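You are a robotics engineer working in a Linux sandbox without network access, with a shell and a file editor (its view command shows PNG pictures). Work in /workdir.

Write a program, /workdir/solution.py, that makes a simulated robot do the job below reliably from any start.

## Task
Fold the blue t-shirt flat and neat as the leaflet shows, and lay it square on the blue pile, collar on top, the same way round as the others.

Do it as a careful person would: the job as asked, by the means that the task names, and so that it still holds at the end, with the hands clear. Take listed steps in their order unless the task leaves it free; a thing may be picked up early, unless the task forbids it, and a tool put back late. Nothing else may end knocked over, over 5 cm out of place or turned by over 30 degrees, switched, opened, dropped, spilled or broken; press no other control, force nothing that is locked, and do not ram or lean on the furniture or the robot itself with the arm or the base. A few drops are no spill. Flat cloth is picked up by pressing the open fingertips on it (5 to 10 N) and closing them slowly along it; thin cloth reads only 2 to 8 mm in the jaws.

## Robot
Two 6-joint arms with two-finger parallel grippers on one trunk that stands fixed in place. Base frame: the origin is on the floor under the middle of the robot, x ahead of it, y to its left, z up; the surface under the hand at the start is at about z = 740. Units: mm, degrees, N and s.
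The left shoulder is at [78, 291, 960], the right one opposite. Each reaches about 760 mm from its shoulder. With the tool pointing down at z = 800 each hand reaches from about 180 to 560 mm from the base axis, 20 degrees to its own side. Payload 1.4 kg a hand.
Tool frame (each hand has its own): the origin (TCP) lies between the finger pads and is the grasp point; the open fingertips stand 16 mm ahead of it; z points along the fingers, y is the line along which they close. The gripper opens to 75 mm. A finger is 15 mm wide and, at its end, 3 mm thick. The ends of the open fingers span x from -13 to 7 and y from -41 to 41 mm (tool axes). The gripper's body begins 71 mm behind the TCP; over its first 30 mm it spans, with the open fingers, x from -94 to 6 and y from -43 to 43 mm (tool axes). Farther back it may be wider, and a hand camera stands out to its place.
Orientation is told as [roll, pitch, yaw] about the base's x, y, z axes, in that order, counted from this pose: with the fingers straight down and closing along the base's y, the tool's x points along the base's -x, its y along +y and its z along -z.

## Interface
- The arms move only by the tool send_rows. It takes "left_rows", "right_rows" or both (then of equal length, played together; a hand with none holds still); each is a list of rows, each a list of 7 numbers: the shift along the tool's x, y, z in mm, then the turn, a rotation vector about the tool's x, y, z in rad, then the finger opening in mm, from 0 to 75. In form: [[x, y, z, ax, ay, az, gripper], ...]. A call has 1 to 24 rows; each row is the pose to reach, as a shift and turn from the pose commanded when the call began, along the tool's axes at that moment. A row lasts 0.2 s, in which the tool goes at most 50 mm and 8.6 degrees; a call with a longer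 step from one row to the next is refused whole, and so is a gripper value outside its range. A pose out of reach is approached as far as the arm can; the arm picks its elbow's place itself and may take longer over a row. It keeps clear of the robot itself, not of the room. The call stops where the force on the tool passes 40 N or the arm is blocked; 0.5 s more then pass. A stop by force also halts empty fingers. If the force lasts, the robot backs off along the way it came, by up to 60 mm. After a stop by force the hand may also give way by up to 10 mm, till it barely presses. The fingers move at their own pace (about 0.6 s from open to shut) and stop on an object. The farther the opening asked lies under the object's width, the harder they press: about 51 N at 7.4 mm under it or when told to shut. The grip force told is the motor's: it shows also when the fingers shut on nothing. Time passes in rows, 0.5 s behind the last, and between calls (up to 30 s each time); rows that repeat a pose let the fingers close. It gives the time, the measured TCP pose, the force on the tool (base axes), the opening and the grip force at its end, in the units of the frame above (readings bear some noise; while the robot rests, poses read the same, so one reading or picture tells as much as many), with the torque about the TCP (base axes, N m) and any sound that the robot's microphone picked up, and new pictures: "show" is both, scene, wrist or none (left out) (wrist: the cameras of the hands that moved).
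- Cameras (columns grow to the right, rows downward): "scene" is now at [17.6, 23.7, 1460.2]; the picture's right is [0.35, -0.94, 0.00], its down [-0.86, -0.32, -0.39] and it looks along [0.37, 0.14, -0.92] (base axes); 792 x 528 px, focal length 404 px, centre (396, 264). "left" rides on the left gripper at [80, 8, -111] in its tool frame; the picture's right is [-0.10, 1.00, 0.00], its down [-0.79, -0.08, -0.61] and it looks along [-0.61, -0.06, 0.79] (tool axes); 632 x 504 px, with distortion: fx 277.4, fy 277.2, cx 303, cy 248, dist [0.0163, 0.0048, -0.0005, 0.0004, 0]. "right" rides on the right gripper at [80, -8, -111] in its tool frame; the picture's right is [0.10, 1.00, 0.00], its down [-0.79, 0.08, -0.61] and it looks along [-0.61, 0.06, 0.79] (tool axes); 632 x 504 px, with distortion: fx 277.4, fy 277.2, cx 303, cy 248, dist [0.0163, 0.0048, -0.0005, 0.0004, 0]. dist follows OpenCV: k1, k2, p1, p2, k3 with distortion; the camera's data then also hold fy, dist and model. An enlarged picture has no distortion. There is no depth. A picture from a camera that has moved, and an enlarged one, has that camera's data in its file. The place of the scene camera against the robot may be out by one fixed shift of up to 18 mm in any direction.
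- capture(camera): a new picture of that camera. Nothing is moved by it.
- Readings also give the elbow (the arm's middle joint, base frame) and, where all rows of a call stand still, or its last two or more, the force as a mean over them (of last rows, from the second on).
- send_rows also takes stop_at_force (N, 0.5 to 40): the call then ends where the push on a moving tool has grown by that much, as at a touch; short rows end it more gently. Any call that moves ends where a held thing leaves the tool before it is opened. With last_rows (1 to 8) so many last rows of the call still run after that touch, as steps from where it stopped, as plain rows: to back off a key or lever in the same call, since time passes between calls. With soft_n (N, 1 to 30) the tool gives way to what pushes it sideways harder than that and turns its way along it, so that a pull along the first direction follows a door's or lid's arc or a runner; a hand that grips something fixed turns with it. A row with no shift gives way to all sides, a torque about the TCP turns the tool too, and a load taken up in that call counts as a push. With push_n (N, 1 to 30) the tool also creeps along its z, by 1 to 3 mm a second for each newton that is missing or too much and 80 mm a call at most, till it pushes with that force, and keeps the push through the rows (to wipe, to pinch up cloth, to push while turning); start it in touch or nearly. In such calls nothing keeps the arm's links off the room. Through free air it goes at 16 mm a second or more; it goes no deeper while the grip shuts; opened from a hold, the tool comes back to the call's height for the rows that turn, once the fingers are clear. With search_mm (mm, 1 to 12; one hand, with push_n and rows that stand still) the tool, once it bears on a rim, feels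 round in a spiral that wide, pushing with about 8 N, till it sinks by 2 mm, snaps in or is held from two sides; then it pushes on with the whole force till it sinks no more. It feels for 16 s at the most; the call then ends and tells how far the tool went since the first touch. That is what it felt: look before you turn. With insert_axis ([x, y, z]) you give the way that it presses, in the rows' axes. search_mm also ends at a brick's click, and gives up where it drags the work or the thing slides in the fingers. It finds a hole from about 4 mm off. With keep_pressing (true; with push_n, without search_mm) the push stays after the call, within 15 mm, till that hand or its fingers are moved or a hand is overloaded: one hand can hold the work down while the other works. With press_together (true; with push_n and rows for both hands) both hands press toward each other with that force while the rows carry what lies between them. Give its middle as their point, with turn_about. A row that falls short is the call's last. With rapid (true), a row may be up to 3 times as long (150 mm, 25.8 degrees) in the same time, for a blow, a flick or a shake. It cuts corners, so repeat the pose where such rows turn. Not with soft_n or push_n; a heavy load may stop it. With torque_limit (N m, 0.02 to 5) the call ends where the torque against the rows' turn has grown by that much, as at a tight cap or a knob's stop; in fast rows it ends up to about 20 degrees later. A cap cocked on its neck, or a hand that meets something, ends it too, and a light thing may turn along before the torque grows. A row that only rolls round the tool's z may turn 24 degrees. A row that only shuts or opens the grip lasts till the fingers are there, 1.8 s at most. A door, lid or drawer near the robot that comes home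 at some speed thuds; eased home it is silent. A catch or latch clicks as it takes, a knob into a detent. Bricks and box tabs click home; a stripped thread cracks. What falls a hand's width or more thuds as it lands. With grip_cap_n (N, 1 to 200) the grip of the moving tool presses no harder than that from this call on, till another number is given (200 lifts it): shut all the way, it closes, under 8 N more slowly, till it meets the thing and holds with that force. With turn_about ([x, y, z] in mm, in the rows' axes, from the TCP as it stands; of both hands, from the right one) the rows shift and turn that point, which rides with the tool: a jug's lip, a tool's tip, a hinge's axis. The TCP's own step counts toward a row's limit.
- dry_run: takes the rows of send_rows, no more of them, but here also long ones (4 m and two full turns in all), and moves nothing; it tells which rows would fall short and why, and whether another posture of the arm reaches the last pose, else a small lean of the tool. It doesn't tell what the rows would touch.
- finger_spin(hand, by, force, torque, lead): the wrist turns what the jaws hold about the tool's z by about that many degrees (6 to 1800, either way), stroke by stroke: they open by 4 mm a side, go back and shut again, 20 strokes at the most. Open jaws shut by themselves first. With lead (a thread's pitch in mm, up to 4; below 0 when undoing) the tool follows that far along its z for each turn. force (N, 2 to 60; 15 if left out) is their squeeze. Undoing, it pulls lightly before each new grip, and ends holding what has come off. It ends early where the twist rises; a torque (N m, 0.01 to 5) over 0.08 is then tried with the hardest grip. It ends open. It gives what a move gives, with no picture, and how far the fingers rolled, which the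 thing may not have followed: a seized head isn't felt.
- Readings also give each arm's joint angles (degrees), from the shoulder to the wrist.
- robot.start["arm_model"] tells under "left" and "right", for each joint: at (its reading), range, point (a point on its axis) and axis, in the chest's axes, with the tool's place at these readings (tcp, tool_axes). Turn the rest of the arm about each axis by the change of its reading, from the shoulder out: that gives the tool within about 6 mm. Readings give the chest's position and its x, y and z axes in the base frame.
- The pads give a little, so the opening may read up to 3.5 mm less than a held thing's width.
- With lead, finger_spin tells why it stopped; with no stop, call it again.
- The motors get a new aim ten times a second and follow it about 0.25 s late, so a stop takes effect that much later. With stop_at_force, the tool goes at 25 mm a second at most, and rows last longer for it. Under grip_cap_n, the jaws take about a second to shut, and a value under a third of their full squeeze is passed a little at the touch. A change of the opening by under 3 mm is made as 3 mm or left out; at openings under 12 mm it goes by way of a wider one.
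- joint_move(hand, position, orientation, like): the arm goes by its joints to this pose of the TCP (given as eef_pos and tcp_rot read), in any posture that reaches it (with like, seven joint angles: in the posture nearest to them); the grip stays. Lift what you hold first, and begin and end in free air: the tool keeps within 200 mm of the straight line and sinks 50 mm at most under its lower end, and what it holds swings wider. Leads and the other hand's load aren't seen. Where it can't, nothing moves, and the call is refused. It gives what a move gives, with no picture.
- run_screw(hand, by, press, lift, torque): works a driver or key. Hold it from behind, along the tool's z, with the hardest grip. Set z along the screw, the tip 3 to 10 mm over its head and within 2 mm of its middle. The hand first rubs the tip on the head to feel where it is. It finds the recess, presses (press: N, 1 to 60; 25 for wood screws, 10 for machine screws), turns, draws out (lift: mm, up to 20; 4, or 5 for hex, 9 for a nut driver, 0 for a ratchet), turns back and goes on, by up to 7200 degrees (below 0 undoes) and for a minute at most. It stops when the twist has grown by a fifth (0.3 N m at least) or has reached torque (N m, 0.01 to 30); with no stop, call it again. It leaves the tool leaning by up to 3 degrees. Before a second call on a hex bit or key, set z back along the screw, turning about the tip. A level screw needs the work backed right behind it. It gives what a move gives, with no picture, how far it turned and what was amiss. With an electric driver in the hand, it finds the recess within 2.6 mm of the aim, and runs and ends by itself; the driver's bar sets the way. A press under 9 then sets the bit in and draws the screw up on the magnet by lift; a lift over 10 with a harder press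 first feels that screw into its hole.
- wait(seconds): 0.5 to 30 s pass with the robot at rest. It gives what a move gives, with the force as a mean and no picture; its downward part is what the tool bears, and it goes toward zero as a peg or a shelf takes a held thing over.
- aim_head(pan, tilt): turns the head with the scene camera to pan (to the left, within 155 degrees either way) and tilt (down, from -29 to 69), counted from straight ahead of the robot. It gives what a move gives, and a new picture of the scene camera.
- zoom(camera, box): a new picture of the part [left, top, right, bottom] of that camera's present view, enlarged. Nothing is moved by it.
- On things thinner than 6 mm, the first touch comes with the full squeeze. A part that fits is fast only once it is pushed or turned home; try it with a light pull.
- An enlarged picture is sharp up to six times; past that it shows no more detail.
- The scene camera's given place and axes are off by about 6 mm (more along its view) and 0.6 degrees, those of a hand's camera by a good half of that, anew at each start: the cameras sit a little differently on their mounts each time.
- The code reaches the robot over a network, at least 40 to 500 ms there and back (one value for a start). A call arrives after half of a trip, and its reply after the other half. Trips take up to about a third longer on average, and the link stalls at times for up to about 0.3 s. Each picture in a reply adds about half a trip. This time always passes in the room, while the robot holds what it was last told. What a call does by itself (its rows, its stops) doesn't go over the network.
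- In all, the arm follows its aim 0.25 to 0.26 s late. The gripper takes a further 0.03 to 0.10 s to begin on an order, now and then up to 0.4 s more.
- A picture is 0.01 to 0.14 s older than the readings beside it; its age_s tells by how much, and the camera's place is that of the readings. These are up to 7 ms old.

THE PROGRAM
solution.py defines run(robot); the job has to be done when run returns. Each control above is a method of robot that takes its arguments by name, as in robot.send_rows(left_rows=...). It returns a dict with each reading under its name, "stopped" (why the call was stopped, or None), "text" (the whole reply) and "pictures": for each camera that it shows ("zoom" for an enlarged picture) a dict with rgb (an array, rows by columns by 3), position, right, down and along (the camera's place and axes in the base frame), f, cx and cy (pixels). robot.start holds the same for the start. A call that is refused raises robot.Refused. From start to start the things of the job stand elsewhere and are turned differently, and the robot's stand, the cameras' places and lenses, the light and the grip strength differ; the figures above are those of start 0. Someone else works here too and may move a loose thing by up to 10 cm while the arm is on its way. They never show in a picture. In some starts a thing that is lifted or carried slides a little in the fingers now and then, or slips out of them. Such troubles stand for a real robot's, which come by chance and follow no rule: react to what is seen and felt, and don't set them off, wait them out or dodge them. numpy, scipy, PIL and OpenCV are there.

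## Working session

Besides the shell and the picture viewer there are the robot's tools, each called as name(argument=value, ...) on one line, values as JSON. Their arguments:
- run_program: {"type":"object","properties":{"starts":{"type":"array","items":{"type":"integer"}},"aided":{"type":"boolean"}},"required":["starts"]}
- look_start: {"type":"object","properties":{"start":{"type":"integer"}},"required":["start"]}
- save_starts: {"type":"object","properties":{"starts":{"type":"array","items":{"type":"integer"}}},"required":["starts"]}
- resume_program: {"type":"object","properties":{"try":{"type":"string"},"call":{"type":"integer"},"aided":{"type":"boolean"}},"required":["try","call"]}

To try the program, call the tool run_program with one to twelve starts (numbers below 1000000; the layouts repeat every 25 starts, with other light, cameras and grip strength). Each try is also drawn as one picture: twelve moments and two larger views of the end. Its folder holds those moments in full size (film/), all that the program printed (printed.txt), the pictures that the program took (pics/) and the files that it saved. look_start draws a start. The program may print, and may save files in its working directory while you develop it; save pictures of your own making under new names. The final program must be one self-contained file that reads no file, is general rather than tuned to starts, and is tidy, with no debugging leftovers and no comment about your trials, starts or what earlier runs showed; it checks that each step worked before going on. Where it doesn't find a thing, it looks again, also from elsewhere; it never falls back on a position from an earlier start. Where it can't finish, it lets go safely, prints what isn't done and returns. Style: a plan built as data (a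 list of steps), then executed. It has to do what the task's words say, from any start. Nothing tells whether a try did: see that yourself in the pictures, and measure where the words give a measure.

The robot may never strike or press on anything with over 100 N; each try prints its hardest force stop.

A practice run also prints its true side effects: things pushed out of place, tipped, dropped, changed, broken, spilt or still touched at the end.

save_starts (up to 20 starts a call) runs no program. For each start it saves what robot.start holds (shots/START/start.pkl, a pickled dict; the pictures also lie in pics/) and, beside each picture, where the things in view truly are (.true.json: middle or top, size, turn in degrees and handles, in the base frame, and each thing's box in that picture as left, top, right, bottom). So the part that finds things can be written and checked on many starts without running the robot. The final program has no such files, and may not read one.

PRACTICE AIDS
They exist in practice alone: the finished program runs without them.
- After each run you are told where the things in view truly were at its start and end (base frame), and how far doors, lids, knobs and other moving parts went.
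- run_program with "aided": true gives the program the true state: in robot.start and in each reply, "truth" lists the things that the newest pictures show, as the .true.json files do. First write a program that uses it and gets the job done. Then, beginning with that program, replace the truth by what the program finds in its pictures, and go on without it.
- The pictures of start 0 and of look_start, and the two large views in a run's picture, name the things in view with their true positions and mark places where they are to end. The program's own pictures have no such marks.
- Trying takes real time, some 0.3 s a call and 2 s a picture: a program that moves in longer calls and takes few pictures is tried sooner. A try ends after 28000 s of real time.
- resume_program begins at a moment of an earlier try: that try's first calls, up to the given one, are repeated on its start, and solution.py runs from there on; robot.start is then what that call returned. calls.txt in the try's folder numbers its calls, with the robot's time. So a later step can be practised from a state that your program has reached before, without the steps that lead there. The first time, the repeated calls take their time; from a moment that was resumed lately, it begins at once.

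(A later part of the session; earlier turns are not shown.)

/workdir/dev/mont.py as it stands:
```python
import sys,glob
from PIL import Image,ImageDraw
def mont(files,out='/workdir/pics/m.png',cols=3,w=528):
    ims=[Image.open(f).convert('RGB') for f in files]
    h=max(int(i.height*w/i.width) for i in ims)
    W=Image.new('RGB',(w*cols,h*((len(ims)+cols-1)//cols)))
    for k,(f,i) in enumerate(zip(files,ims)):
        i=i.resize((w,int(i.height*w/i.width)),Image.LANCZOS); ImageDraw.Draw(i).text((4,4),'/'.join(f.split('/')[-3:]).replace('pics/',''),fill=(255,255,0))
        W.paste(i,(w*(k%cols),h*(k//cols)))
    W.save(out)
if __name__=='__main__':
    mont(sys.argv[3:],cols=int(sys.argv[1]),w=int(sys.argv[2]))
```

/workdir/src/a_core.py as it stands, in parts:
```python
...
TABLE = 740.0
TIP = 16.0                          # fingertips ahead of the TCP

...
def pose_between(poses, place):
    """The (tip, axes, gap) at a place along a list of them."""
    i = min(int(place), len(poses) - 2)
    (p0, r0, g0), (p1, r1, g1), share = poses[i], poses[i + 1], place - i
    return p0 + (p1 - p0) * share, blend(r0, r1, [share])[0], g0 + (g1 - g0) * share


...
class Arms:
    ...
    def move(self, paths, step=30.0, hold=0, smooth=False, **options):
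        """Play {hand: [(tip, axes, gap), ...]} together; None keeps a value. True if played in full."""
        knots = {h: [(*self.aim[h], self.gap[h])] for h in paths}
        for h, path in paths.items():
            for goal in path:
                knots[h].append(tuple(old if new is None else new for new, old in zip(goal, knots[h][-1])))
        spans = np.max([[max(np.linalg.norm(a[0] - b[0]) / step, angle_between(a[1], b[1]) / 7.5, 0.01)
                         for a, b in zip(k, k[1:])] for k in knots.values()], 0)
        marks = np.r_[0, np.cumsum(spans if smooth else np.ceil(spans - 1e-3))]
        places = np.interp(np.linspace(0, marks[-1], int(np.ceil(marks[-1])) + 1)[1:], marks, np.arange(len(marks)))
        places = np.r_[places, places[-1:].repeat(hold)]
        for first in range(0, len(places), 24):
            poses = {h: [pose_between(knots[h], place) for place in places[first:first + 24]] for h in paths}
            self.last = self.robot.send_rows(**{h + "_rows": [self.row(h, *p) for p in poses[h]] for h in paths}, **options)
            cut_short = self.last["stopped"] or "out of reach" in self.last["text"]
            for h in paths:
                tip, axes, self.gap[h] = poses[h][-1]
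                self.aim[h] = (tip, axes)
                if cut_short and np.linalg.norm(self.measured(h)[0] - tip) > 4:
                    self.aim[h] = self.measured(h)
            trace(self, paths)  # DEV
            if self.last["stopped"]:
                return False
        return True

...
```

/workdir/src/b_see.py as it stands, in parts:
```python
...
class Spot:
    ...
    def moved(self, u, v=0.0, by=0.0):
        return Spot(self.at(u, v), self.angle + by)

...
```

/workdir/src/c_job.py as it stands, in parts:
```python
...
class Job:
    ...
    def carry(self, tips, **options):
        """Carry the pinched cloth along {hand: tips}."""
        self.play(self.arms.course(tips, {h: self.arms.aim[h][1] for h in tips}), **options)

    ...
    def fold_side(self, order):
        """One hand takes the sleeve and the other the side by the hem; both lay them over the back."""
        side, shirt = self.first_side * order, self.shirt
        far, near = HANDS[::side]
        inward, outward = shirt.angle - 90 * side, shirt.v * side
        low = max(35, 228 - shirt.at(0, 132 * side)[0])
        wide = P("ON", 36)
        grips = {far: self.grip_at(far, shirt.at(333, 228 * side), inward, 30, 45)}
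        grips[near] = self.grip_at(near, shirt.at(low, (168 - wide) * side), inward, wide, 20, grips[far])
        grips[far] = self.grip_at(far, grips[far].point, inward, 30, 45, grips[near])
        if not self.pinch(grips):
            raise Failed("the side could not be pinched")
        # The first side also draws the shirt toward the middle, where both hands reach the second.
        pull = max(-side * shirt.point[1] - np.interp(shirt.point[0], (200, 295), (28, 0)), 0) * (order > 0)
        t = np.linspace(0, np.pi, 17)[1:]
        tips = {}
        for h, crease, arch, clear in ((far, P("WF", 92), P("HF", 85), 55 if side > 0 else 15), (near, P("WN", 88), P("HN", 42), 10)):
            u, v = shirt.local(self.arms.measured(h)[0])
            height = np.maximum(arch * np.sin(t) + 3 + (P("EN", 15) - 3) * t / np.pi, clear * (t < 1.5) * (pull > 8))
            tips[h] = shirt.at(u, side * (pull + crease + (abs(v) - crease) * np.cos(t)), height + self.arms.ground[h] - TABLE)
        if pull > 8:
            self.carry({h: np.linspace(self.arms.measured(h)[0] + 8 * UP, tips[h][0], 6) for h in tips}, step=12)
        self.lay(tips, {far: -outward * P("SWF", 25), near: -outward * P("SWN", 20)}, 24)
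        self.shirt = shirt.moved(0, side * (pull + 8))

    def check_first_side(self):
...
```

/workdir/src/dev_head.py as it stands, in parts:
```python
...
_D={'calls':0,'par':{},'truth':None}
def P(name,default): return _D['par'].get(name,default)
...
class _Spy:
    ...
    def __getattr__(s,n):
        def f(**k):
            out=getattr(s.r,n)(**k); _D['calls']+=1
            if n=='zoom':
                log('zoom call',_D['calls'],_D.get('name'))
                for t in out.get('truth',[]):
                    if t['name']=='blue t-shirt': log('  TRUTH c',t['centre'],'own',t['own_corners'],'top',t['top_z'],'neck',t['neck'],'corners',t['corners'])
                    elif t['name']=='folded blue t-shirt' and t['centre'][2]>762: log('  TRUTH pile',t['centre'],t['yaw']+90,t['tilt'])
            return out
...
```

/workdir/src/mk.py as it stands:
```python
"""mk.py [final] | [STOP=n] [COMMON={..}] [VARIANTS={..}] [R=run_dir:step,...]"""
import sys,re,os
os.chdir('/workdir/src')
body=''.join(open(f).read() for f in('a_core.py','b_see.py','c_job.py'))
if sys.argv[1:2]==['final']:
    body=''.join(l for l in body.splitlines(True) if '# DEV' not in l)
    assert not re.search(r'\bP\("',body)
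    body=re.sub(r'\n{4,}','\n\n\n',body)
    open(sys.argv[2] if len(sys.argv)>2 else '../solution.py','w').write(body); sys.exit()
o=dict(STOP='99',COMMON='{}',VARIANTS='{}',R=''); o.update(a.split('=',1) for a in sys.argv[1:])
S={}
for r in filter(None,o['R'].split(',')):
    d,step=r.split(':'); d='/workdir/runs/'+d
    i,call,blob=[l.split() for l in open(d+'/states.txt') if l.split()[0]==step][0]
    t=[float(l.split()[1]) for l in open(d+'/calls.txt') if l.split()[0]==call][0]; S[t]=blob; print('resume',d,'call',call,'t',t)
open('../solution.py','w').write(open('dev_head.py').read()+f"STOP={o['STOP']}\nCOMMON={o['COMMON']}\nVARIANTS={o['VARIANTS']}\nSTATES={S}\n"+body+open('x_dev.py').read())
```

```bash
cd /workdir/runs && for s in 15 1; do echo == $s; grep -v 'TRUTH' 034_start$s/log.txt | cut -c1-200 | tail -28; done; echo; grep -v TRUTH 034_start8/log.txt | cut -c1-200 | sed -n 14,75p
```

```text
== 15
  t=9.6 r aim [ 384.9 -117.9  816. ] err [ 1.1 -2.1 -0.4] ori [81. 34. 15.] F [-0.9, -0.1, 0.0] gap 0.0
zoom call 5 set the camera by the fingertips
zoom call 6 set the camera by the fingertips
scale 0.99 tips [array([16.1,  0.1,  0. ]), array([15.4, -8. ,  0. ])]
pile Spot((421.1,310.0),17.3) 0.84
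shirt Spot((220.8,-51.8),-2.2) 0.86
STEP 2 fold the first side and sleeve in call 6 t 9.6 layout 15 {} error [15.7 -4.  -3.6]
grip left [562.2 163.3 740. ] off 0.0 yaw -2.18 tilt 15.0 room 26
grip right [260.8  78.8 740. ] off 0.0 yaw -2.18 tilt -10.0 room 4
grip left [562.2 163.3 740. ] off 0.0 yaw -2.18 tilt 10.0 room 2
  t=13.4 l aim [562.8 178.3 795. ] err [ 0.9 -0.5 -0.5] ori [-2. 10. -0.] F [-3.0, 0.4, -0.2] gap 30.0
  t=13.4 r aim [261.4  96.7 795. ] err [-2.2 -0.5 -0.7] ori [ -2. -10.   0.] F [-2.2, -2.2, 0.1] gap 35.9
  t=14.4 l aim [562.8 178.3 748. ] err [-0.3 -1.   0.3] ori [-2. 10. -0.] F [0.1, 0.2, 0.8] gap 30.0
  t=14.4 r aim [261.4  96.7 748. ] err [-1.1  0.8  2. ] ori [ -2. -10.   0.] F [-1.6, -1.5, 1.0] gap 35.9
  t=15.1 l aim [562.8 178.3 744.6] err [-0.6 -1.  -0. ] ori [-2. 10. -0.] F [0.4, -0.4, 2.7] gap 30.0
  t=15.1 r aim [261.4  96.7 745. ] err [-1.6  1.   1.8] ori [ -2. -10.   0.] F [-2.1, -0.7, 1.8] gap 35.9
  t=15.9 l aim [562.8 178.3 741.1] err [-0.5 -0.6  2.6] ori [-2. 10. -0.] F [-2.1, 1.3, 5.6] gap 30.0
  t=15.9 r aim [261.4  96.7 742.1] err [-1.7  1.   3.9] ori [ -2. -10.   0.] F [-0.7, -1.0, 4.4] gap 35.9
  t=16.7 r aim [261.4  96.7 740.6] err [-2.1  1.1  5.3] ori [ -2. -10.   0.] F [1.8, 1.0, 5.1] gap 35.9
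  t=17.4 r aim [261.4  96.7 739.1] err [-2.2  1.4  6.3] ori [ -2. -11.   0.] F [0.2, -0.5, 6.0] gap 35.9
  t=19.8 l aim [562.2 163.3 741.1] err [-0.8  1.3  2.8] ori [-2. 10.  0.] F [-0.3, 0.0, 4.7] gap 1.9
  t=19.8 r aim [260.8  78.8 739.1] err [-4.4  5.8  5.2] ori [ -2. -12.   2.] F [1.2, 2.4, 5.7] gap 0.8
course left [0. 0. 0.] room 18
course right [0. 0. 0.] room 0
course left [0. 0. 0.] room 0
  t=21.8 l aim [562.4 191.9 798.8] err [-0.2 -0.7 -2.2] ori [-2. 10. -0.] F [-0.5, 0.3, -1.1] gap 1.9
  t=21.8 r aim [257.5 113.5 757.3] err [-0.   1.6  2.1] ori [ -2. -10.   1.] F [-1.2, -1.9, -0.1] gap 0.5
FAILED fold the first side and sleeve in the cloth slipped out of the fingers
== 1
STEP 3 check the first side call 16 t 32.0
  t=37.0 l aim [130. 520. 965.] err [ 0.9  0.1 -0.7] ori [60. -0. -0.] F [0.4, 0.7, 1.5] gap 23.9
  t=37.0 r aim [ 130. -520.  965.] err [-0.2 -0.2  0.4] ori [-60.   0.  -0.] F [1.1, 0.0, 0.7] gap 24.2
zoom call 18 check the first side
half Spot((192.9,13.1),-0.6) 0.64 [65.5 67.5 68.5 69.5 68.5 67.5 67.5 66.5 66.5 63.5]
STEP 4 fold the second side and sleeve in call 18 t 37.0
grip right [ 523.6 -218.3  740. ] off 0.0 yaw -0.58 tilt 0.0 room 24
grip left [ 228.  -119.3  740. ] off 0.0 yaw -0.58 tilt -10.0 room 1
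grip right [ 523.6 -218.3  740. ] off 0.0 yaw -0.58 tilt 0.0 room 12
  t=42.4 l aim [ 227.8 -137.3  795. ] err [1.6 0.2 1.3] ori [ -1. -10.  -0.] F [-0.1, -0.6, -1.0] gap 36.3
  t=42.4 r aim [ 523.4 -233.3  795. ] err [ 1.   0.2 -0.1] ori [-1.  0.  0.] F [-2.6, -1.2, -0.9] gap 29.1
  t=43.7 r aim [ 523.4 -233.3  748. ] err [-1.  -0.   0.7] ori [-1.  0.  0.] F [-2.7, 0.1, 0.3] gap 29.1
  t=43.7 l aim [ 227.8 -137.3  748. ] err [ 0.6 -0.6  0.9] ori [ -1. -10.  -0.] F [-0.8, -0.6, 0.4] gap 36.3
  t=44.7 r aim [ 523.4 -233.3  744.9] err [-0.5  0.3  1.1] ori [-1.  0.  0.] F [-0.3, 0.4, 0.3] gap 29.1
  t=44.7 l aim [ 227.8 -137.3  744.9] err [-0.   0.   1.6] ori [ -1. -10.  -0.] F [1.1, -1.9, 3.5] gap 36.3
  t=45.7 r aim [ 523.4 -233.3  741.8] err [-0.7  0.4  1.7] ori [-1.  0.  0.] F [-0.3, -0.2, 0.8] gap 29.1
  t=45.7 l aim [ 227.8 -137.3  743.3] err [0.3 0.2 2.6] ori [ -1. -10.  -0.] F [0.1, 0.9, 3.4] gap 36.3
  t=46.7 r aim [ 523.4 -233.3  738.6] err [-0.7  0.3  3.3] ori [-1.  0.  0.] F [1.8, -0.2, 6.4] gap 29.1
  t=46.7 l aim [ 227.8 -137.3  741.8] err [0.3 0.1 3.9] ori [ -1. -10.  -0.] F [0.5, 0.6, 3.7] gap 36.3
  t=47.7 l aim [ 227.8 -137.3  740.2] err [-0.2 -0.   5.2] ori [ -1. -10.  -0.] F [0.5, -0.3, 5.3] gap 36.3
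  t=50.3 r aim [ 523.6 -218.3  738.6] err [-1.8 -4.   3.3] ori [-0. -0. -1.] F [-0.8, -0.8, 3.8] gap 1.9
  t=50.3 l aim [ 228.  -119.3  740.2] err [-0.8 -7.4  3.6] ori [ -0. -10.  -1.] F [1.6, -2.5, 5.0] gap 0.9
course right [ 30. -15.   0.] room 30
course left [  0. -15.   0.] room 4
course right [ 30. -15.   0.] room 8
  t=54.5 r aim [524.6  57.8 757. ] err [ 1.1 -0.9  1.7] ori [-5. 14. 31.] F [3.9, 0.9, 2.3] gap 1.9
  t=54.5 l aim [228.2 -23.9 760.4] err [-0.5 -0.6 -0.2] ori [-1.  5.  0.] F [-1.1, 1.6, 0.1] gap 0.0
FAILED fold the second side and sleeve in the cloth slipped out of the fingers

shirt Spot((296.3,49.1),0.3) 0.85
STEP 2 fold the first side and sleeve in call 6 t 9.5 layout 8 {} error [13.8  4.2  3.6]
grip right [ 630.5 -177.2  740. ] off 0.0 yaw 0.29 tilt 25.0 room 23
grip left [332.  -82.7 740. ] off 0.0 yaw 0.29 tilt 0.0 room 1
grip right [ 630.5 -177.2  740. ] off 0.0 yaw 0.29 tilt 25.0 room 13
  t=13.0 l aim [ 332.1 -100.7  795. ] err [-1.5 -0.7  0.9] ori [ 0.  0. -0.] F [-1.9, 2.4, 0.5] gap 35.8
  t=13.0 r aim [ 630.5 -192.2  795. ] err [-1.7  0.4  0.7] ori [ 1. 25. -0.] F [0.8, 0.1, 0.0] gap 30.4
  t=13.9 r aim [ 630.5 -192.2  748. ] err [ 0.5 -0.7  1.2] ori [ 1. 25. -0.] F [-0.9, -0.2, -0.2] gap 30.4
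  t=13.9 l aim [ 332.1 -100.7  748. ] err [-1.3  0.3  1.5] ori [ 0.  0. -0.] F [-0.4, 0.0, 0.6] gap 35.8
  t=14.7 r aim [ 630.5 -192.2  744.5] err [ 0.2 -0.3  1.2] ori [ 1. 25. -0.] F [-0.4, -0.7, -0.4] gap 30.4
  t=14.7 l aim [ 332.1 -100.7  744.8] err [-1.2  0.3  0.6] ori [ 0. -0. -0.] F [-0.7, 3.2, 0.7] gap 35.8
  t=15.5 r aim [ 630.5 -192.2  741. ] err [0.8 0.5 2.3] ori [ 1. 25. -0.] F [2.3, 0.1, 0.2] gap 30.4
  t=15.5 l aim [ 332.1 -100.7  741.5] err [-0.6  0.6  2.6] ori [ 0. -0. -0.] F [-1.1, -0.5, 1.0] gap 35.8
  t=16.3 r aim [ 630.5 -192.2  737.5] err [1.9 0.3 2.9] ori [ 0. 25. -0.] F [-1.0, 0.0, 2.2] gap 30.4
  t=16.3 l aim [ 332.1 -100.7  738.3] err [-0.9  0.2  4.6] ori [ 0. -0. -0.] F [0.1, 0.9, 3.8] gap 35.8
  t=17.1 r aim [ 630.5 -192.2  735.8] err [1.8 1.4 4.1] ori [ 1. 26.  0.] F [-2.1, 1.0, 5.2] gap 30.4
  t=17.1 l aim [ 332.1 -100.7  736.7] err [-0.8  0.2  5.8] ori [ 0. -0.  0.] F [-1.7, 0.5, 4.5] gap 35.8
  t=17.8 l aim [ 332.1 -100.7  735.1] err [-0.9  0.2  6.9] ori [ 0. -0.  0.] F [0.1, -0.6, 8.7] gap 35.8
  t=20.2 r aim [ 630.5 -177.2  735.8] err [ 3.7 -0.9  3.4] ori [ 0. 26.  0.] F [0.1, -0.3, 1.8] gap 0.0
  t=20.2 l aim [332.  -82.7 735.1] err [-0.8 -6.4  7.5] ori [ 0. -0. -1.] F [1.1, -3.7, 11.9] gap 4.4
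MISSED ['right']
  t=21.6 r aim [ 630.5 -177.2  760.8] err [ 0.8 -1.8 -2. ] ori [ 0. 25. -0.] F [0.8, 0.5, 0.1] gap 0.0
> stopped in row 1 (right hand): the held thing left the tool; the commanded pose is now the measured one
  t=22.9 r aim [ 630.5 -186.2  748. ] err [ 1.7 -1.4  1.5] ori [ 0. 25. -0.] F [-0.3, -0.2, 0.2] gap 30.0
  t=23.6 r aim [ 630.5 -186.2  744.5] err [ 0.5 -1.5 -0.2] ori [ 0. 25. -0.] F [-0.4, -0.7, -0.8] gap 30.0
  t=24.4 r aim [ 630.5 -186.2  741. ] err [ 0.2 -1.9  0.7] ori [ 0. 25. -0.] F [0.3, 1.1, -0.4] gap 30.0
  t=25.1 r aim [ 630.5 -186.2  737.5] err [ 0.6 -1.7  1. ] ori [ 0. 25. -0.] F [0.6, 0.5, 0.3] gap 30.0
  t=25.9 r aim [ 630.5 -186.2  734. ] err [ 0.4 -1.9  3.5] ori [ 0. 25. -0.] F [-2.0, -0.3, 6.1] gap 30.0
  t=26.6 r aim [ 630.5 -186.2  732.2] err [ 0.5 -1.8  4.6] ori [ 0. 25. -0.] F [-5.2, -0.5, 9.0] gap 30.0
  t=29.0 r aim [ 630.4 -171.2  732.2] err [ 9.4 -3.3  5.3] ori [ 1. 27. -1.] F [-2.3, -1.4, 4.8] gap 2.2
course right [0. 0. 0.] room 8
course left [-15.   0.   0.] room 17
course right [0. 0. 0.] room 8
  t=31.0 r aim [ 640.1 -221.1  757.2] err [ 0.8 -0.2 -2.9] ori [ 0. 25. -0.] F [1.1, -0.1, 0.4] gap 2.2
  t=31.0 l aim [ 331.1 -138.6  753.9] err [-1.1 -5.3  9.8] ori [  0.  -0. -16.] F [1.2, -0.7, -0.6] gap 4.2
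course right [ 30. -15. -15.] room 13
course left [-15.   0.   0.] room 2
course right [ 30. -15.   0.] room 3
  t=34.9 r aim [638.8  43.1 751.9] err [ 0.  -2.4 -0.8] ori [-19.  36.  37.] F [1.6, 0.7, -1.6] gap 2.2
  t=34.9 l aim [330.5 -36.1 757. ] err [-1.3 -6.4  6.8] ori [  1.  -0. -31.] F [0.1, -0.6, 0.2] gap 4.0
  t=36.4 r aim [638.6  68.1 757.8] err [-0.7 -2.6 -1.1] ori [-19.  36.  37.] F [-2.9, -2.0, 1.7] gap 24.4
  t=36.4 l aim [330.4 -16.1 763. ] err [-0.4 -5.2  7.6] ori [  0.  -0. -31.] F [0.6, -0.1, -0.4] gap 24.0
course right [0. 0. 0.] room 30
course left [0. 0. 0.] room 10
course right [0. 0. 0.] room 10
  t=37.8 r aim [638.6  68.1 812.8] err [ 0.4 -1.7 -4.8] ori [-19.  35.  37.] F [-0.2, 0.2, -0.7] gap 24.4
  t=37.8 l aim [330.4 -16.1 818. ] err [-0.  -4.8  5.2] ori [  0.  -0. -31.] F [1.4, -0.8, -1.0] gap 24.0
STEP 3 check the first side call 26 t 37.8
  t=42.8 l aim [130. 520. 965.] err [  2.3   2.2 -10.3] ori [60. -1. -1.] F [0.0, 0.5, 0.4] gap 24.0
  t=42.8 r aim [ 130. -520.  965.] err [ 3.6 -1.5 -6.3] ori [-60.   0.   0.] F [0.8, -0.6, 0.8] gap 24.4
  t=43.8 l aim [130. 520. 965.] err [-1.7 -1.7  1.7] ori [60. -0.  0.] F [0.3, 1.1, 0.4] gap 24.0
  t=43.8 r aim [ 130. -520.  965.] err [-0.6 -0.4  1.1] ori [-60.  -0.   0.] F [-0.2, 1.0, -0.9] gap 24.4
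zoom call 29 check the first side
half Spot((290.6,-7.5),2.6) 0.83 [81.5 81.5 79.5 79.5 79.5 79.5 78.5 79.5 80.5 80.5]
STEP 4 fold the second side and sleeve in call 29 t 43.8
grip left [613.1 235.2 740. ] off 0.0 yaw 2.57 tilt 20.0 room 30
grip right [319.7 125.9 740. ] off -15.0 yaw -12.43 tilt 5.0 room 2
grip left [613.1 235.2 740. ] off 0.0 yaw 2.57 tilt 20.0 room 22
  t=48.7 l aim [612.4 250.2 795. ] err [-4.6 -6.8  0.8] ori [ 2. 20.  0.] F [-0.6, 0.7, 1.1] gap 30.0
  t=48.7 r aim [323.5 143.5 795. ] err [-9.3 -1.1  8.4] ori [-12.   4.  -1.] F [-0.4, 0.5, 1.3] gap 36.0
  t=49.6 l aim [612.4 250.2 795. ] err [0.4 0.9 1.9] ori [ 3. 20. -0.] F [-1.3, 0.0, 0.2] gap 30.0
  t=49.6 r aim [323.5 143.5 795. ] err [2.5 3.6 0.9] ori [-13.   5.   1.] F [0.2, 0.3, 0.2] gap 36.0
```

```bash
cd /workdir/runs && for d in 02[0-8]_*; do [ -f $d/log.txt ] && { echo "== $d $(grep -h '^STEP 2' $d/log.txt | grep -o '{.*}')"; grep -h '^half\|^strip' $d/log.txt | cut -c1-170; }; done | grep -B1 '^half\|^strip' | grep -v '^--' | tail -90; grep -v 'TRUTH' 034_start2/log.txt | cut -c1-200 | sed -n 14,48p
```

```text
== 028_start0 {}
half Spot((252.5,21.5),5.3) 0.85 [78.5 78.5 79.5 80.5 79.5 79.5 80.5 83.5 85.5 86.5]
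strip Spot((253.4,6.2),5.4) length 424.0 [150. 152. 156. 158. 163. 165. 166. 168. 170. 168. 170. 171. 173. 173. 172.]
== 028_start10 {}
half Spot((199.5,-44.1),6.7) 0.75 [68.5 67.5 65.5 65.5 63.5 60.5 60.5 57.5 68.5 77.5]
strip Spot((200.6,-49.0),8.1) length 418.0 [156. 156. 154. 151. 148. 151. 153. 152. 152. 152. 152. 153. 160. 169. 176.]
strip Spot((230.5,-48.5),8.7) length 426.0 [161. 159. 158. 155. 155. 157. 156. 156. 152. 151. 151. 151. 159. 168. 175.]
== 028_start11 {}
half Spot((191.4,-10.7),0.1) 0.6 [ 77.5  80.5  85.5  88.5  89.5  90.5  89.5  89.5  96.5 101.5]
strip Spot((177.9,-4.4),-1.2) length 426.0 [160. 163. 164. 166. 167. 167. 167. 168. 167. 165. 166. 161. 167. 167. 167.]
strip Spot((231.7,-9.5),-0.2) length 429.0 [163. 163. 165. 167. 168. 168. 168. 168. 167. 166. 165. 164. 164. 166. 167.]
== 028_start12 {}
half Spot((289.2,6.6),2.0) 0.8 [ 68.5  77.5  82.5  88.5  93.5  97.5 101.5 107.5 113.5  97.5]
strip Spot((285.8,7.3),-0.3) length 422.0 [159. 166. 171. 174. 179. 183. 187. 191. 193. 187. 195. 203. 210. 216. 221.]
== 028_start15 {}
half Spot((216.6,-32.2),-3.3) 0.85 [84.5 85.5 75.5 80.5 82.5 83.5 84.5 87.5 92.5 96.5]
strip Spot((222.5,-7.9),-7.2) length 415.0 [152. 156. 156. 157. 165. 173. 177. 180. 182. 183. 186. 187. 192. 197. 200.]
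strip Spot((222.9,-11.0),-6.7) length 421.0 [158. 161. 159. 163. 170. 177. 180. 181. 181. 184. 186. 188. 193. 196. 200.]
== 028_start2 {}
half Spot((166.2,22.6),-2.0) 0.55 [63.5 62.5 65.5 62.5 69.5 75.5 81.5 85.5 87.5 89.5]
strip Spot((154.4,14.2),-2.7) length 410.0 [148. 144. 145. 147. 142. 146. 151. 155. 157. 157. 158. 168. 178. 189. 183.]
strip Spot((229.6,16.8),-4.1) length 432.0 [153. 148. 148. 149. 151. 150. 150. 153. 154. 155. 157. 162. 171. 180. 192.]
== 028_start22 {}
half Spot((234.4,19.3),0.3) 0.84 [ 87.5  91.5  93.5  94.5  94.5  95.5  96.5 100.5 102.5 106.5]
strip Spot((227.9,17.6),-0.7) length 425.0 [172. 176. 178. 179. 179. 180. 180. 179. 180. 177. 178. 178. 178. 177. 185.]
== 028_start24 {}
half Spot((220.3,28.1),-0.8) 0.84 [68.5 67.5 63.5 60.5 56.5 53.5 48.5 56.5 72.5 58.5]
strip Spot((220.6,13.4),-0.7) length 418.0 [139. 136. 135. 133. 131. 129. 127. 124. 119. 120. 125. 147. 165. 186. 158.]
== 028_start7 {}
half Spot((168.0,30.0),-0.1) 0.52 [ 83.5  76.5  75.5  81.5  84.5  88.5  92.5  99.5 104.5  92.5]
strip Spot((152.5,27.4),-4.2) length 403.0 [142. 139. 140. 144. 148. 150. 153. 156. 157. 157. 158. 162. 163. 174. 183.]
strip Spot((235.3,1.2),-0.9) length 425.0 [144. 141. 140. 141. 148. 151. 152. 154. 156. 156. 158. 160. 164. 167. 176.]
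== 028_start8 {}
half Spot((291.7,9.5),2.2) 0.81 [ 86.5  92.5  95.5  98.5 100.5 102.5 102.5 106.5 108.5 105.5]
strip Spot((287.6,26.1),-1.1) length 426.0 [199. 199. 199. 197. 200. 200. 200. 200. 200. 200. 201. 200. 201. 202. 194.]
shirt Spot((176.8,13.8),1.1) 0.51
STEP 2 fold the first side and sleeve in call 6 t 9.7 layout 2 {} error [ 23.9  19.2 -22.3]
grip right [ 514.1 -207.8  740. ] off 0.0 yaw 1.1 tilt 0.0 room 39
grip left [ 228.  -117.3  740. ] off 0.0 yaw 1.1 tilt -10.0 room 1
grip right [ 514.1 -207.8  740. ] off 0.0 yaw 1.1 tilt 0.0 room 7
  t=13.8 l aim [ 228.3 -135.3  795. ] err [-1.1  0.7  0. ] ori [  1. -10.  -0.] F [-0.2, 1.9, 0.3] gap 36.1
  t=13.8 r aim [ 514.4 -222.8  795. ] err [ 0.4 -0.1  2.6] ori [1. 0. 0.] F [-3.8, -0.9, -0.2] gap 29.9
  t=14.8 r aim [ 514.4 -222.8  748. ] err [-2.1 -0.3  1.6] ori [ 1. -0.  0.] F [-4.4, 0.0, 1.1] gap 29.9
  t=14.8 l aim [ 228.3 -135.3  748. ] err [-1.1 -0.4  1.2] ori [  1. -10.  -0.] F [-0.3, 0.0, 0.7] gap 36.1
  t=15.6 r aim [ 514.4 -222.8  744.9] err [-2.6  0.1  1.2] ori [ 1. -0.  0.] F [-1.3, -0.6, 0.3] gap 29.9
  t=15.6 l aim [ 228.3 -135.3  744.9] err [-1.5  0.1  1.6] ori [  1. -10.  -0.] F [-1.1, 3.3, 2.8] gap 36.1
  t=16.4 r aim [ 514.4 -222.8  741.9] err [-2.5  0.2  1.2] ori [ 1. -0.  0.] F [-0.9, 0.0, 0.4] gap 29.9
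  t=16.4 l aim [ 228.3 -135.3  743.3] err [-1.2 -0.1  2.9] ori [  1. -10.  -0.] F [-1.0, 0.5, 3.5] gap 36.1
  t=17.3 r aim [ 514.4 -222.8  738.8] err [-2.5  0.2  3. ] ori [ 1. -0.  0.] F [-0.9, 0.0, 2.3] gap 29.9
  t=17.3 l aim [ 228.3 -135.3  741.8] err [-1.6 -0.3  4.2] ori [  1. -10.  -0.] F [-0.2, 1.1, 4.3] gap 36.1
  t=18.4 r aim [ 514.4 -222.8  735.7] err [-2.2  0.4  5.1] ori [ 1. -0.  0.] F [-2.7, -1.1, 5.4] gap 29.9
  t=18.4 l aim [ 228.3 -135.3  740.2] err [-2.6 -0.9  5.5] ori [  1. -11.  -1.] F [2.8, -1.8, 7.7] gap 36.1
  t=19.2 r aim [ 514.4 -222.8  734.2] err [-2.1 -0.2  6.5] ori [ 1. -0.  0.] F [-2.2, -1.6, 6.6] gap 29.9
  t=21.6 r aim [ 514.1 -207.8  734.2] err [-3.7 -3.8  6.4] ori [ 1. -1. -1.] F [-2.3, -1.4, 6.4] gap 1.5
  t=21.6 l aim [ 228.  -117.3  740.2] err [-3.4 -7.   5.7] ori [  2. -11.  -2.] F [1.3, -2.5, 6.8] gap 4.4
course right [ 15. -15. -15.] room 9
course left [  0. -15.  15.] room 3
course right [ 15. -15. -15.] room 3
  t=25.6 r aim [505.1  67.8 755.7] err [-0.7 -2.4 -1.1] ori [-16.  13.  16.] F [3.3, 0.8, 0.4] gap 1.1
  t=25.6 l aim [222.6 -22.4 760.5] err [0.8 0.1 1. ] ori [16.  5. -2.] F [0.5, -0.6, -0.2] gap 4.4
  t=27.2 r aim [504.6  92.8 759.1] err [ 1.4 -0.2  0.4] ori [-16.  13.  17.] F [-2.2, -1.4, 0.1] gap 24.2
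  t=27.2 l aim [222.2  -2.4 761. ] err [ 0.1 -0.  -0.7] ori [16.  5. -2.] F [0.9, -1.3, -0.2] gap 24.4
course right [15.  0.  0.] room 43
course left [0. 0. 0.] room 15
course right [15.  0.  0.] room 15
  t=28.7 r aim [504.6  92.8 814.1] err [-2.6 -0.8 -2.8] ori [-19.   8.  31.] F [-0.4, -0.2, 0.4] gap 24.2
  t=28.7 l aim [222.2  -2.4 816. ] err [-0.2  1.4 -0.7] ori [16.  5. -2.] F [-0.3, 0.5, -0.7] gap 24.2
STEP 3 check the first side call 17 t 28.7
  t=33.4 l aim [130. 520. 965.] err [ 1.1 -0.2 -1.6] ori [60.  0.  0.] F [0.3, 0.4, 0.5] gap 24.2
  t=33.4 r aim [ 130. -520.  965.] err [-2.4 -0.7 -1.9] ori [-60.   0.   0.] F [0.5, -0.5, 0.8] gap 24.2
```

```bash
cd /workdir/src && python3 sheet.py 034 3 150 650 -200 200 1.3 4 746 2,7,19,24 && ls /workdir/runs/034_start2/film
```

```text
00_0s.png
01_4s.png
02_10s.png
03_15s.png
04_22s.png
05_27s.png
06_33s.png
07_39s.png
08_45s.png
09_53s.png
10_61s.png
11_63s.png
```

View /workdir/pics/m.png

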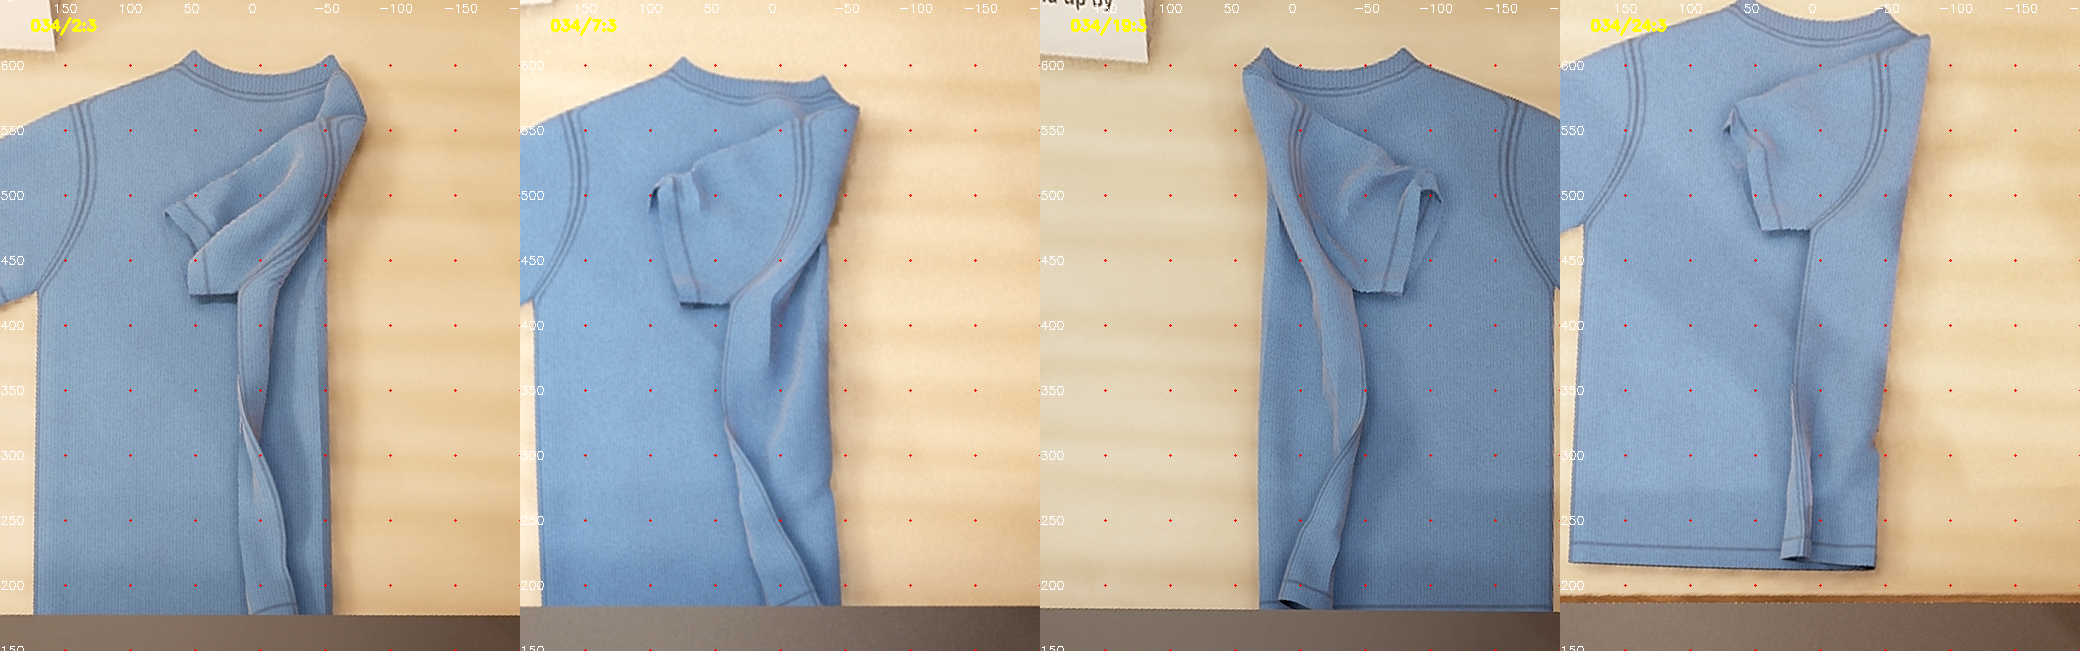

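```bash
cd /workdir/src && grep -h 'TRUTH c' ../runs/034_start{2,7,19,24,22,0,12}/log.txt | grep -v 'top 7[45]' | sed 's/.*own/own/; s/neck.*//' && python3 - <<'E'
import re
s=open('dev_head.py').read()
s=s.replace("""            out=getattr(s.r,n)(**k); _D['calls']+=1
""","""            if n=='send_rows' and _D.get('film'): k['show']=P('show','wrist')
            out=getattr(s.r,n)(**k); _D['calls']+=1
""")
open('dev_head.py','w').write(s)
s=open('a_core.py').read()
s=s.replace("""        for first in range(0, len(places), 24):
            poses = {h: [pose_between(knots[h], place) for place in places[first:first + 24]] for h in paths}
""","""        ROWS = _D.get("film") or 24  # DEV
        for first in range(0, len(places), ROWS):
            poses = {h: [pose_between(knots[h], place) for place in places[first:first + ROWS]] for h in paths}
""").replace("TIP = 16.0 ","ROWS = 24                           # in one call\nTIP = 16.0 ")
open('a_core.py','w').write(s)
s=open('c_job.py').read()
s=s.replace("""        if pull > 8:
            self.carry(""","""        _D["film"] = P("film", 0)  # DEV
        if pull > 8:
            self.carry(""").replace("""        self.shirt = shirt.moved(0, side * (pull + 8))
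""","""        _D["film"] = 0  # DEV
        self.shirt = shirt.moved(0, side * (pull + 8))
""")
open('c_job.py','w').write(s)
E
python3 mk.py STOP=3 R=034_start19:2 'COMMON={"film":3}'
```

```text
own [[179.0, -29.0, 763.0], [172.0, 172.0, 742.0], [519.0, 251.0, 742.0], [479.0, 44.0, 747.0]] top 779.0 
own [[169.0, 0.0, 764.0], [202.0, 81.0, 760.0], [510.0, -51.0, 769.0], [477.0, 30.0, 747.0]] top 782.0 
own [[180.0, -29.0, 769.0], [161.0, 183.0, 751.0], [508.0, 277.0, 742.0], [508.0, 90.0, 754.0]] top 769.0 
own [[169.0, -8.0, 764.0], [176.0, 74.0, 757.0], [519.0, -18.0, 756.0], [503.0, 89.0, 758.0]] top 777.0 
own [[176.0, -198.0, 742.0], [190.0, 14.0, 762.0], [518.0, -102.0, 753.0], [524.0, -281.0, 742.0]] top 774.0 
own [[185.0, -78.0, 754.0], [188.0, -1.0, 761.0], [509.0, -81.0, 759.0], [517.0, 23.0, 770.0]] top 781.0 
own [[221.0, 9.0, 764.0], [222.0, 193.0, 742.0], [574.0, 258.0, 742.0], [564.0, 61.0, 756.0]] top 766.0 
own [[217.0, 6.0, 765.0], [215.0, 69.0, 761.0], [563.0, -33.0, 755.0], [556.0, 62.0, 757.0]] top 778.0 
own [[248.0, -46.0, 748.0], [252.0, 198.0, 742.0], [597.0, 275.0, 742.0], [590.0, 68.0, 756.0]] top 767.0 
own [[244.0, -40.0, 748.0], [250.0, 51.0, 756.0], [596.0, -31.0, 754.0], [587.0, 64.0, 755.0]] top 767.0 
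own [[261.0, 13.0, 758.0], [233.0, 175.0, 738.0], [569.0, 297.0, 742.0], [586.0, 112.0, 762.0]] top 762.0 
own [[252.0, 10.0, 755.0], [247.0, 32.0, 765.0], [599.0, -3.0, 760.0], [576.0, 105.0, 760.0]] top 787.0 
own [[301.0, -6.0, 770.0], [284.0, 163.0, 742.0], [627.0, 262.0, 742.0], [647.0, 55.0, 759.0]] top 770.0 
own [[293.0, -10.0, 767.0], [291.0, 2.0, 766.0], [634.0, -22.0, 760.0], [639.0, 69.0, 755.0]] top 782.0 
resume /workdir/runs/034_start19 call 6 t 13.0
```

resume_program(try="034_start19", call=6, aided=true)

```text
start 19: the program ran to its end; ended at 57 s after 22 calls; force stops 0; side effects: none; picture: runs/035_start19/film.png
truly, at the start (base frame, mm): blue t-shirt middle [410.0, -55.0, 742.0], its own corners (two of the hem, then the upper outer ends) [[176.0, -218.0, 742.0], [181.0, 115.0, 742.0], [529.0, 195.0, 743.0], [521.0, -309.0, 743.0]], the middle of its top edge [613.0, -58.0, 742.0], 100% lying open; folded blue t-shirt middle [327.0, 365.0, 771.0], turned -113.0 degrees; folded blue t-shirt middle [336.0, 370.0, 750.0], turned -116.0 degrees
truly, at the end (base frame, mm): blue t-shirt middle [407.0, -68.0, 746.0], its own corners (two of the hem, then the upper outer ends) [[178.0, -198.0, 742.0], [191.0, 16.0, 750.0], [516.0, -98.0, 760.0], [525.0, -279.0, 742.0]], the middle of its top edge [607.0, -26.0, 742.0], 75% lying open; red pillar candle middle [237.0, 570.0, 771.0], turned 90.0 degrees; candle socket middle [237.0, 655.0, 748.0], turned 90.0 degrees; folded blue t-shirt middle [327.0, 365.0, 771.0], turned -113.0 degrees; top frame middle [352.0, 610.0, 746.0], turned -90.0 degrees; folded blue t-shirt middle [336.0, 370.0, 750.0], turned -116.0 degrees; lantern base middle [357.0, 780.0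, 752.0], turned -90.0 degrees; lantern roof middle [497.0, 610.0, 772.0], turned -90.0 degrees
The shirt is folded and lies on the pile.
```

```bash
cd /workdir/runs/035_start19 && ls pics | grep png; grep -v 'TRUTH p' log.txt | cut -c1-180 | tail -32; python3 /workdir/dev/mont.py 4 520 $(ls pics/*right.png)
```

```text
009_zoom.png
019_left.png
019_right.png
020_left.png
020_right.png
022_left.png
022_right.png
023_left.png
023_right.png
024_left.png
024_right.png
026_left.png
026_right.png
027_left.png
027_right.png
028_left.png
028_right.png
030_left.png
030_right.png
031_left.png
031_right.png
032_left.png
032_right.png
034_left.png
034_right.png
035_left.png
035_right.png
038_zoom.png
course left [-30. -15.   0.] room 36
course right [  0. -15.   0.] room 4
course left [-30. -15.   0.] room 4
  t=33.1 l aim [511.8 172.5 796.6] err [ 0.3  1.  -0.3] ori [-1.  3. -5.] F [3.2, -1.0, -0.2] gap 2.7
  t=33.1 r aim [224.6 100.8 775.4] err [ 0.   0.4 -1.1] ori [-1. -7. -0.] F [0.7, 1.8, -1.2] gap 2.0
  t=35.1 l aim [510.2 109.6 827.6] err [ 0.5 -0.3  1.9] ori [ -1.   6. -11.] F [2.5, -0.3, -0.6] gap 2.7
  t=35.1 r aim [224.1  78.2 793.1] err [-0.3 -0.2  0.9] ori [-2. -4.  0.] F [1.1, 1.9, -0.7] gap 2.0
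  t=37.1 l aim [508.3  28.6 834.7] err [-2.   0.7  2.2] ori [ -0.   9. -16.] F [3.1, -1.3, -0.1] gap 2.7
  t=37.1 r aim [223.4  49.  797.7] err [0.3 0.2 1.4] ori [-1. -2.  0.] F [0.7, 1.7, -0.7] gap 2.0
  t=39.2 l aim [506.5 -43.2 813.7] err [-1.1  0.6  0. ] ori [  1.  11. -22.] F [1.1, 0.1, -0.5] gap 2.7
  t=39.2 r aim [222.7  23.1 788.5] err [-0.9  1.   0.2] ori [-2.  1.  1.] F [-0.3, 1.3, 0.1] gap 2.0
  t=41.1 l aim [505.6 -81.6 772.4] err [ 0.7  1.7 -0.8] ori [  2.  14. -28.] F [2.3, -1.5, -0.6] gap 2.7
  t=41.1 r aim [222.4   9.3 769.2] err [-0.2  1.2  1.6] ori [-1.  4.  1.] F [0.4, 1.0, -0.4] gap 2.0
  t=42.8 l aim [505.5 -84.3 756.6] err [ 0.6  0.8 -0.6] ori [  3.  15. -30.] F [2.5, -0.9, 0.5] gap 2.7
  t=42.8 r aim [222.4   8.4 761.8] err [0.5 0.9 1.6] ori [-1.  5.  0.] F [0.3, 0.6, 1.2] gap 2.0
  t=44.8 l aim [505.3 -92.6 762.5] err [-1.3 -0.2  0.5] ori [  3.  15. -30.] F [-2.3, 1.4, 0.1] gap 23.8
  t=44.8 r aim [222.2   1.7 761.8] err [-1.  -0.7 -0.5] ori [-2.  5.  1.] F [1.0, 1.2, -0.8] gap 23.8
  t=46.5 l aim [ 504.9 -109.3  762.5] err [1.  0.9 1.4] ori [  3.  15. -30.] F [-1.8, 1.5, 0.3] gap 23.8
  t=46.5 r aim [221.9 -11.6 761.8] err [-0.9  0.5 -0.4] ori [-2.  5.  0.] F [0.2, 1.5, -0.3] gap 23.8
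course left [0. 0. 0.] room 35
course right [0. 0. 0.] room 9
course left [0. 0. 0.] room 9
  t=48.5 l aim [ 504.9 -109.3  803.7] err [ 0.1  1.  -3.3] ori [  2.  15. -30.] F [-0.1, 0.3, 0.0] gap 23.8
  t=48.5 r aim [221.9 -11.6 803.1] err [-0.  -0.5 -1.5] ori [-2.  5.  0.] F [-0.1, -0.4, -0.6] gap 23.8
  t=50.2 l aim [ 504.9 -109.3  817.5] err [ 0.1  1.1 -3. ] ori [  3.  15. -30.] F [0.5, 1.0, 0.3] gap 23.8
  t=50.2 r aim [221.9 -11.6 816.8] err [-0.6 -0.5 -1.1] ori [-2.  5.  0.] F [0.0, 0.1, -0.8] gap 23.8
STEP 3 check the first side call 26 t 50.2
  t=55.7 l aim [130. 520. 965.] err [ 3.6 -3.2 -0.5] ori [60.  0. -0.] F [-0.3, -0.9, -0.8] gap 23.8
  t=55.7 r aim [ 130. -520.  965.] err [-0.7 -2.  -0.8] ori [-60.  -0.  -0.] F [0.3, 0.2, 0.0] gap 23.8
zoom call 28 check the first side
  TRUTH c [407.0, -68.0, 746.0] own [[178.0, -198.0, 742.0], [191.0, 16.0, 750.0], [516.0, -98.0, 760.0], [525.0, -279.0, 742.0]] top 780.0 neck [607.0, -26.0, 742.0] corners [[178
half Spot((169.4,-27.3),-0.1) 0.61 [81.5 84.5 83.5 82.5 77.5 79.5 77.5 75.5 72.5 68.5]
```

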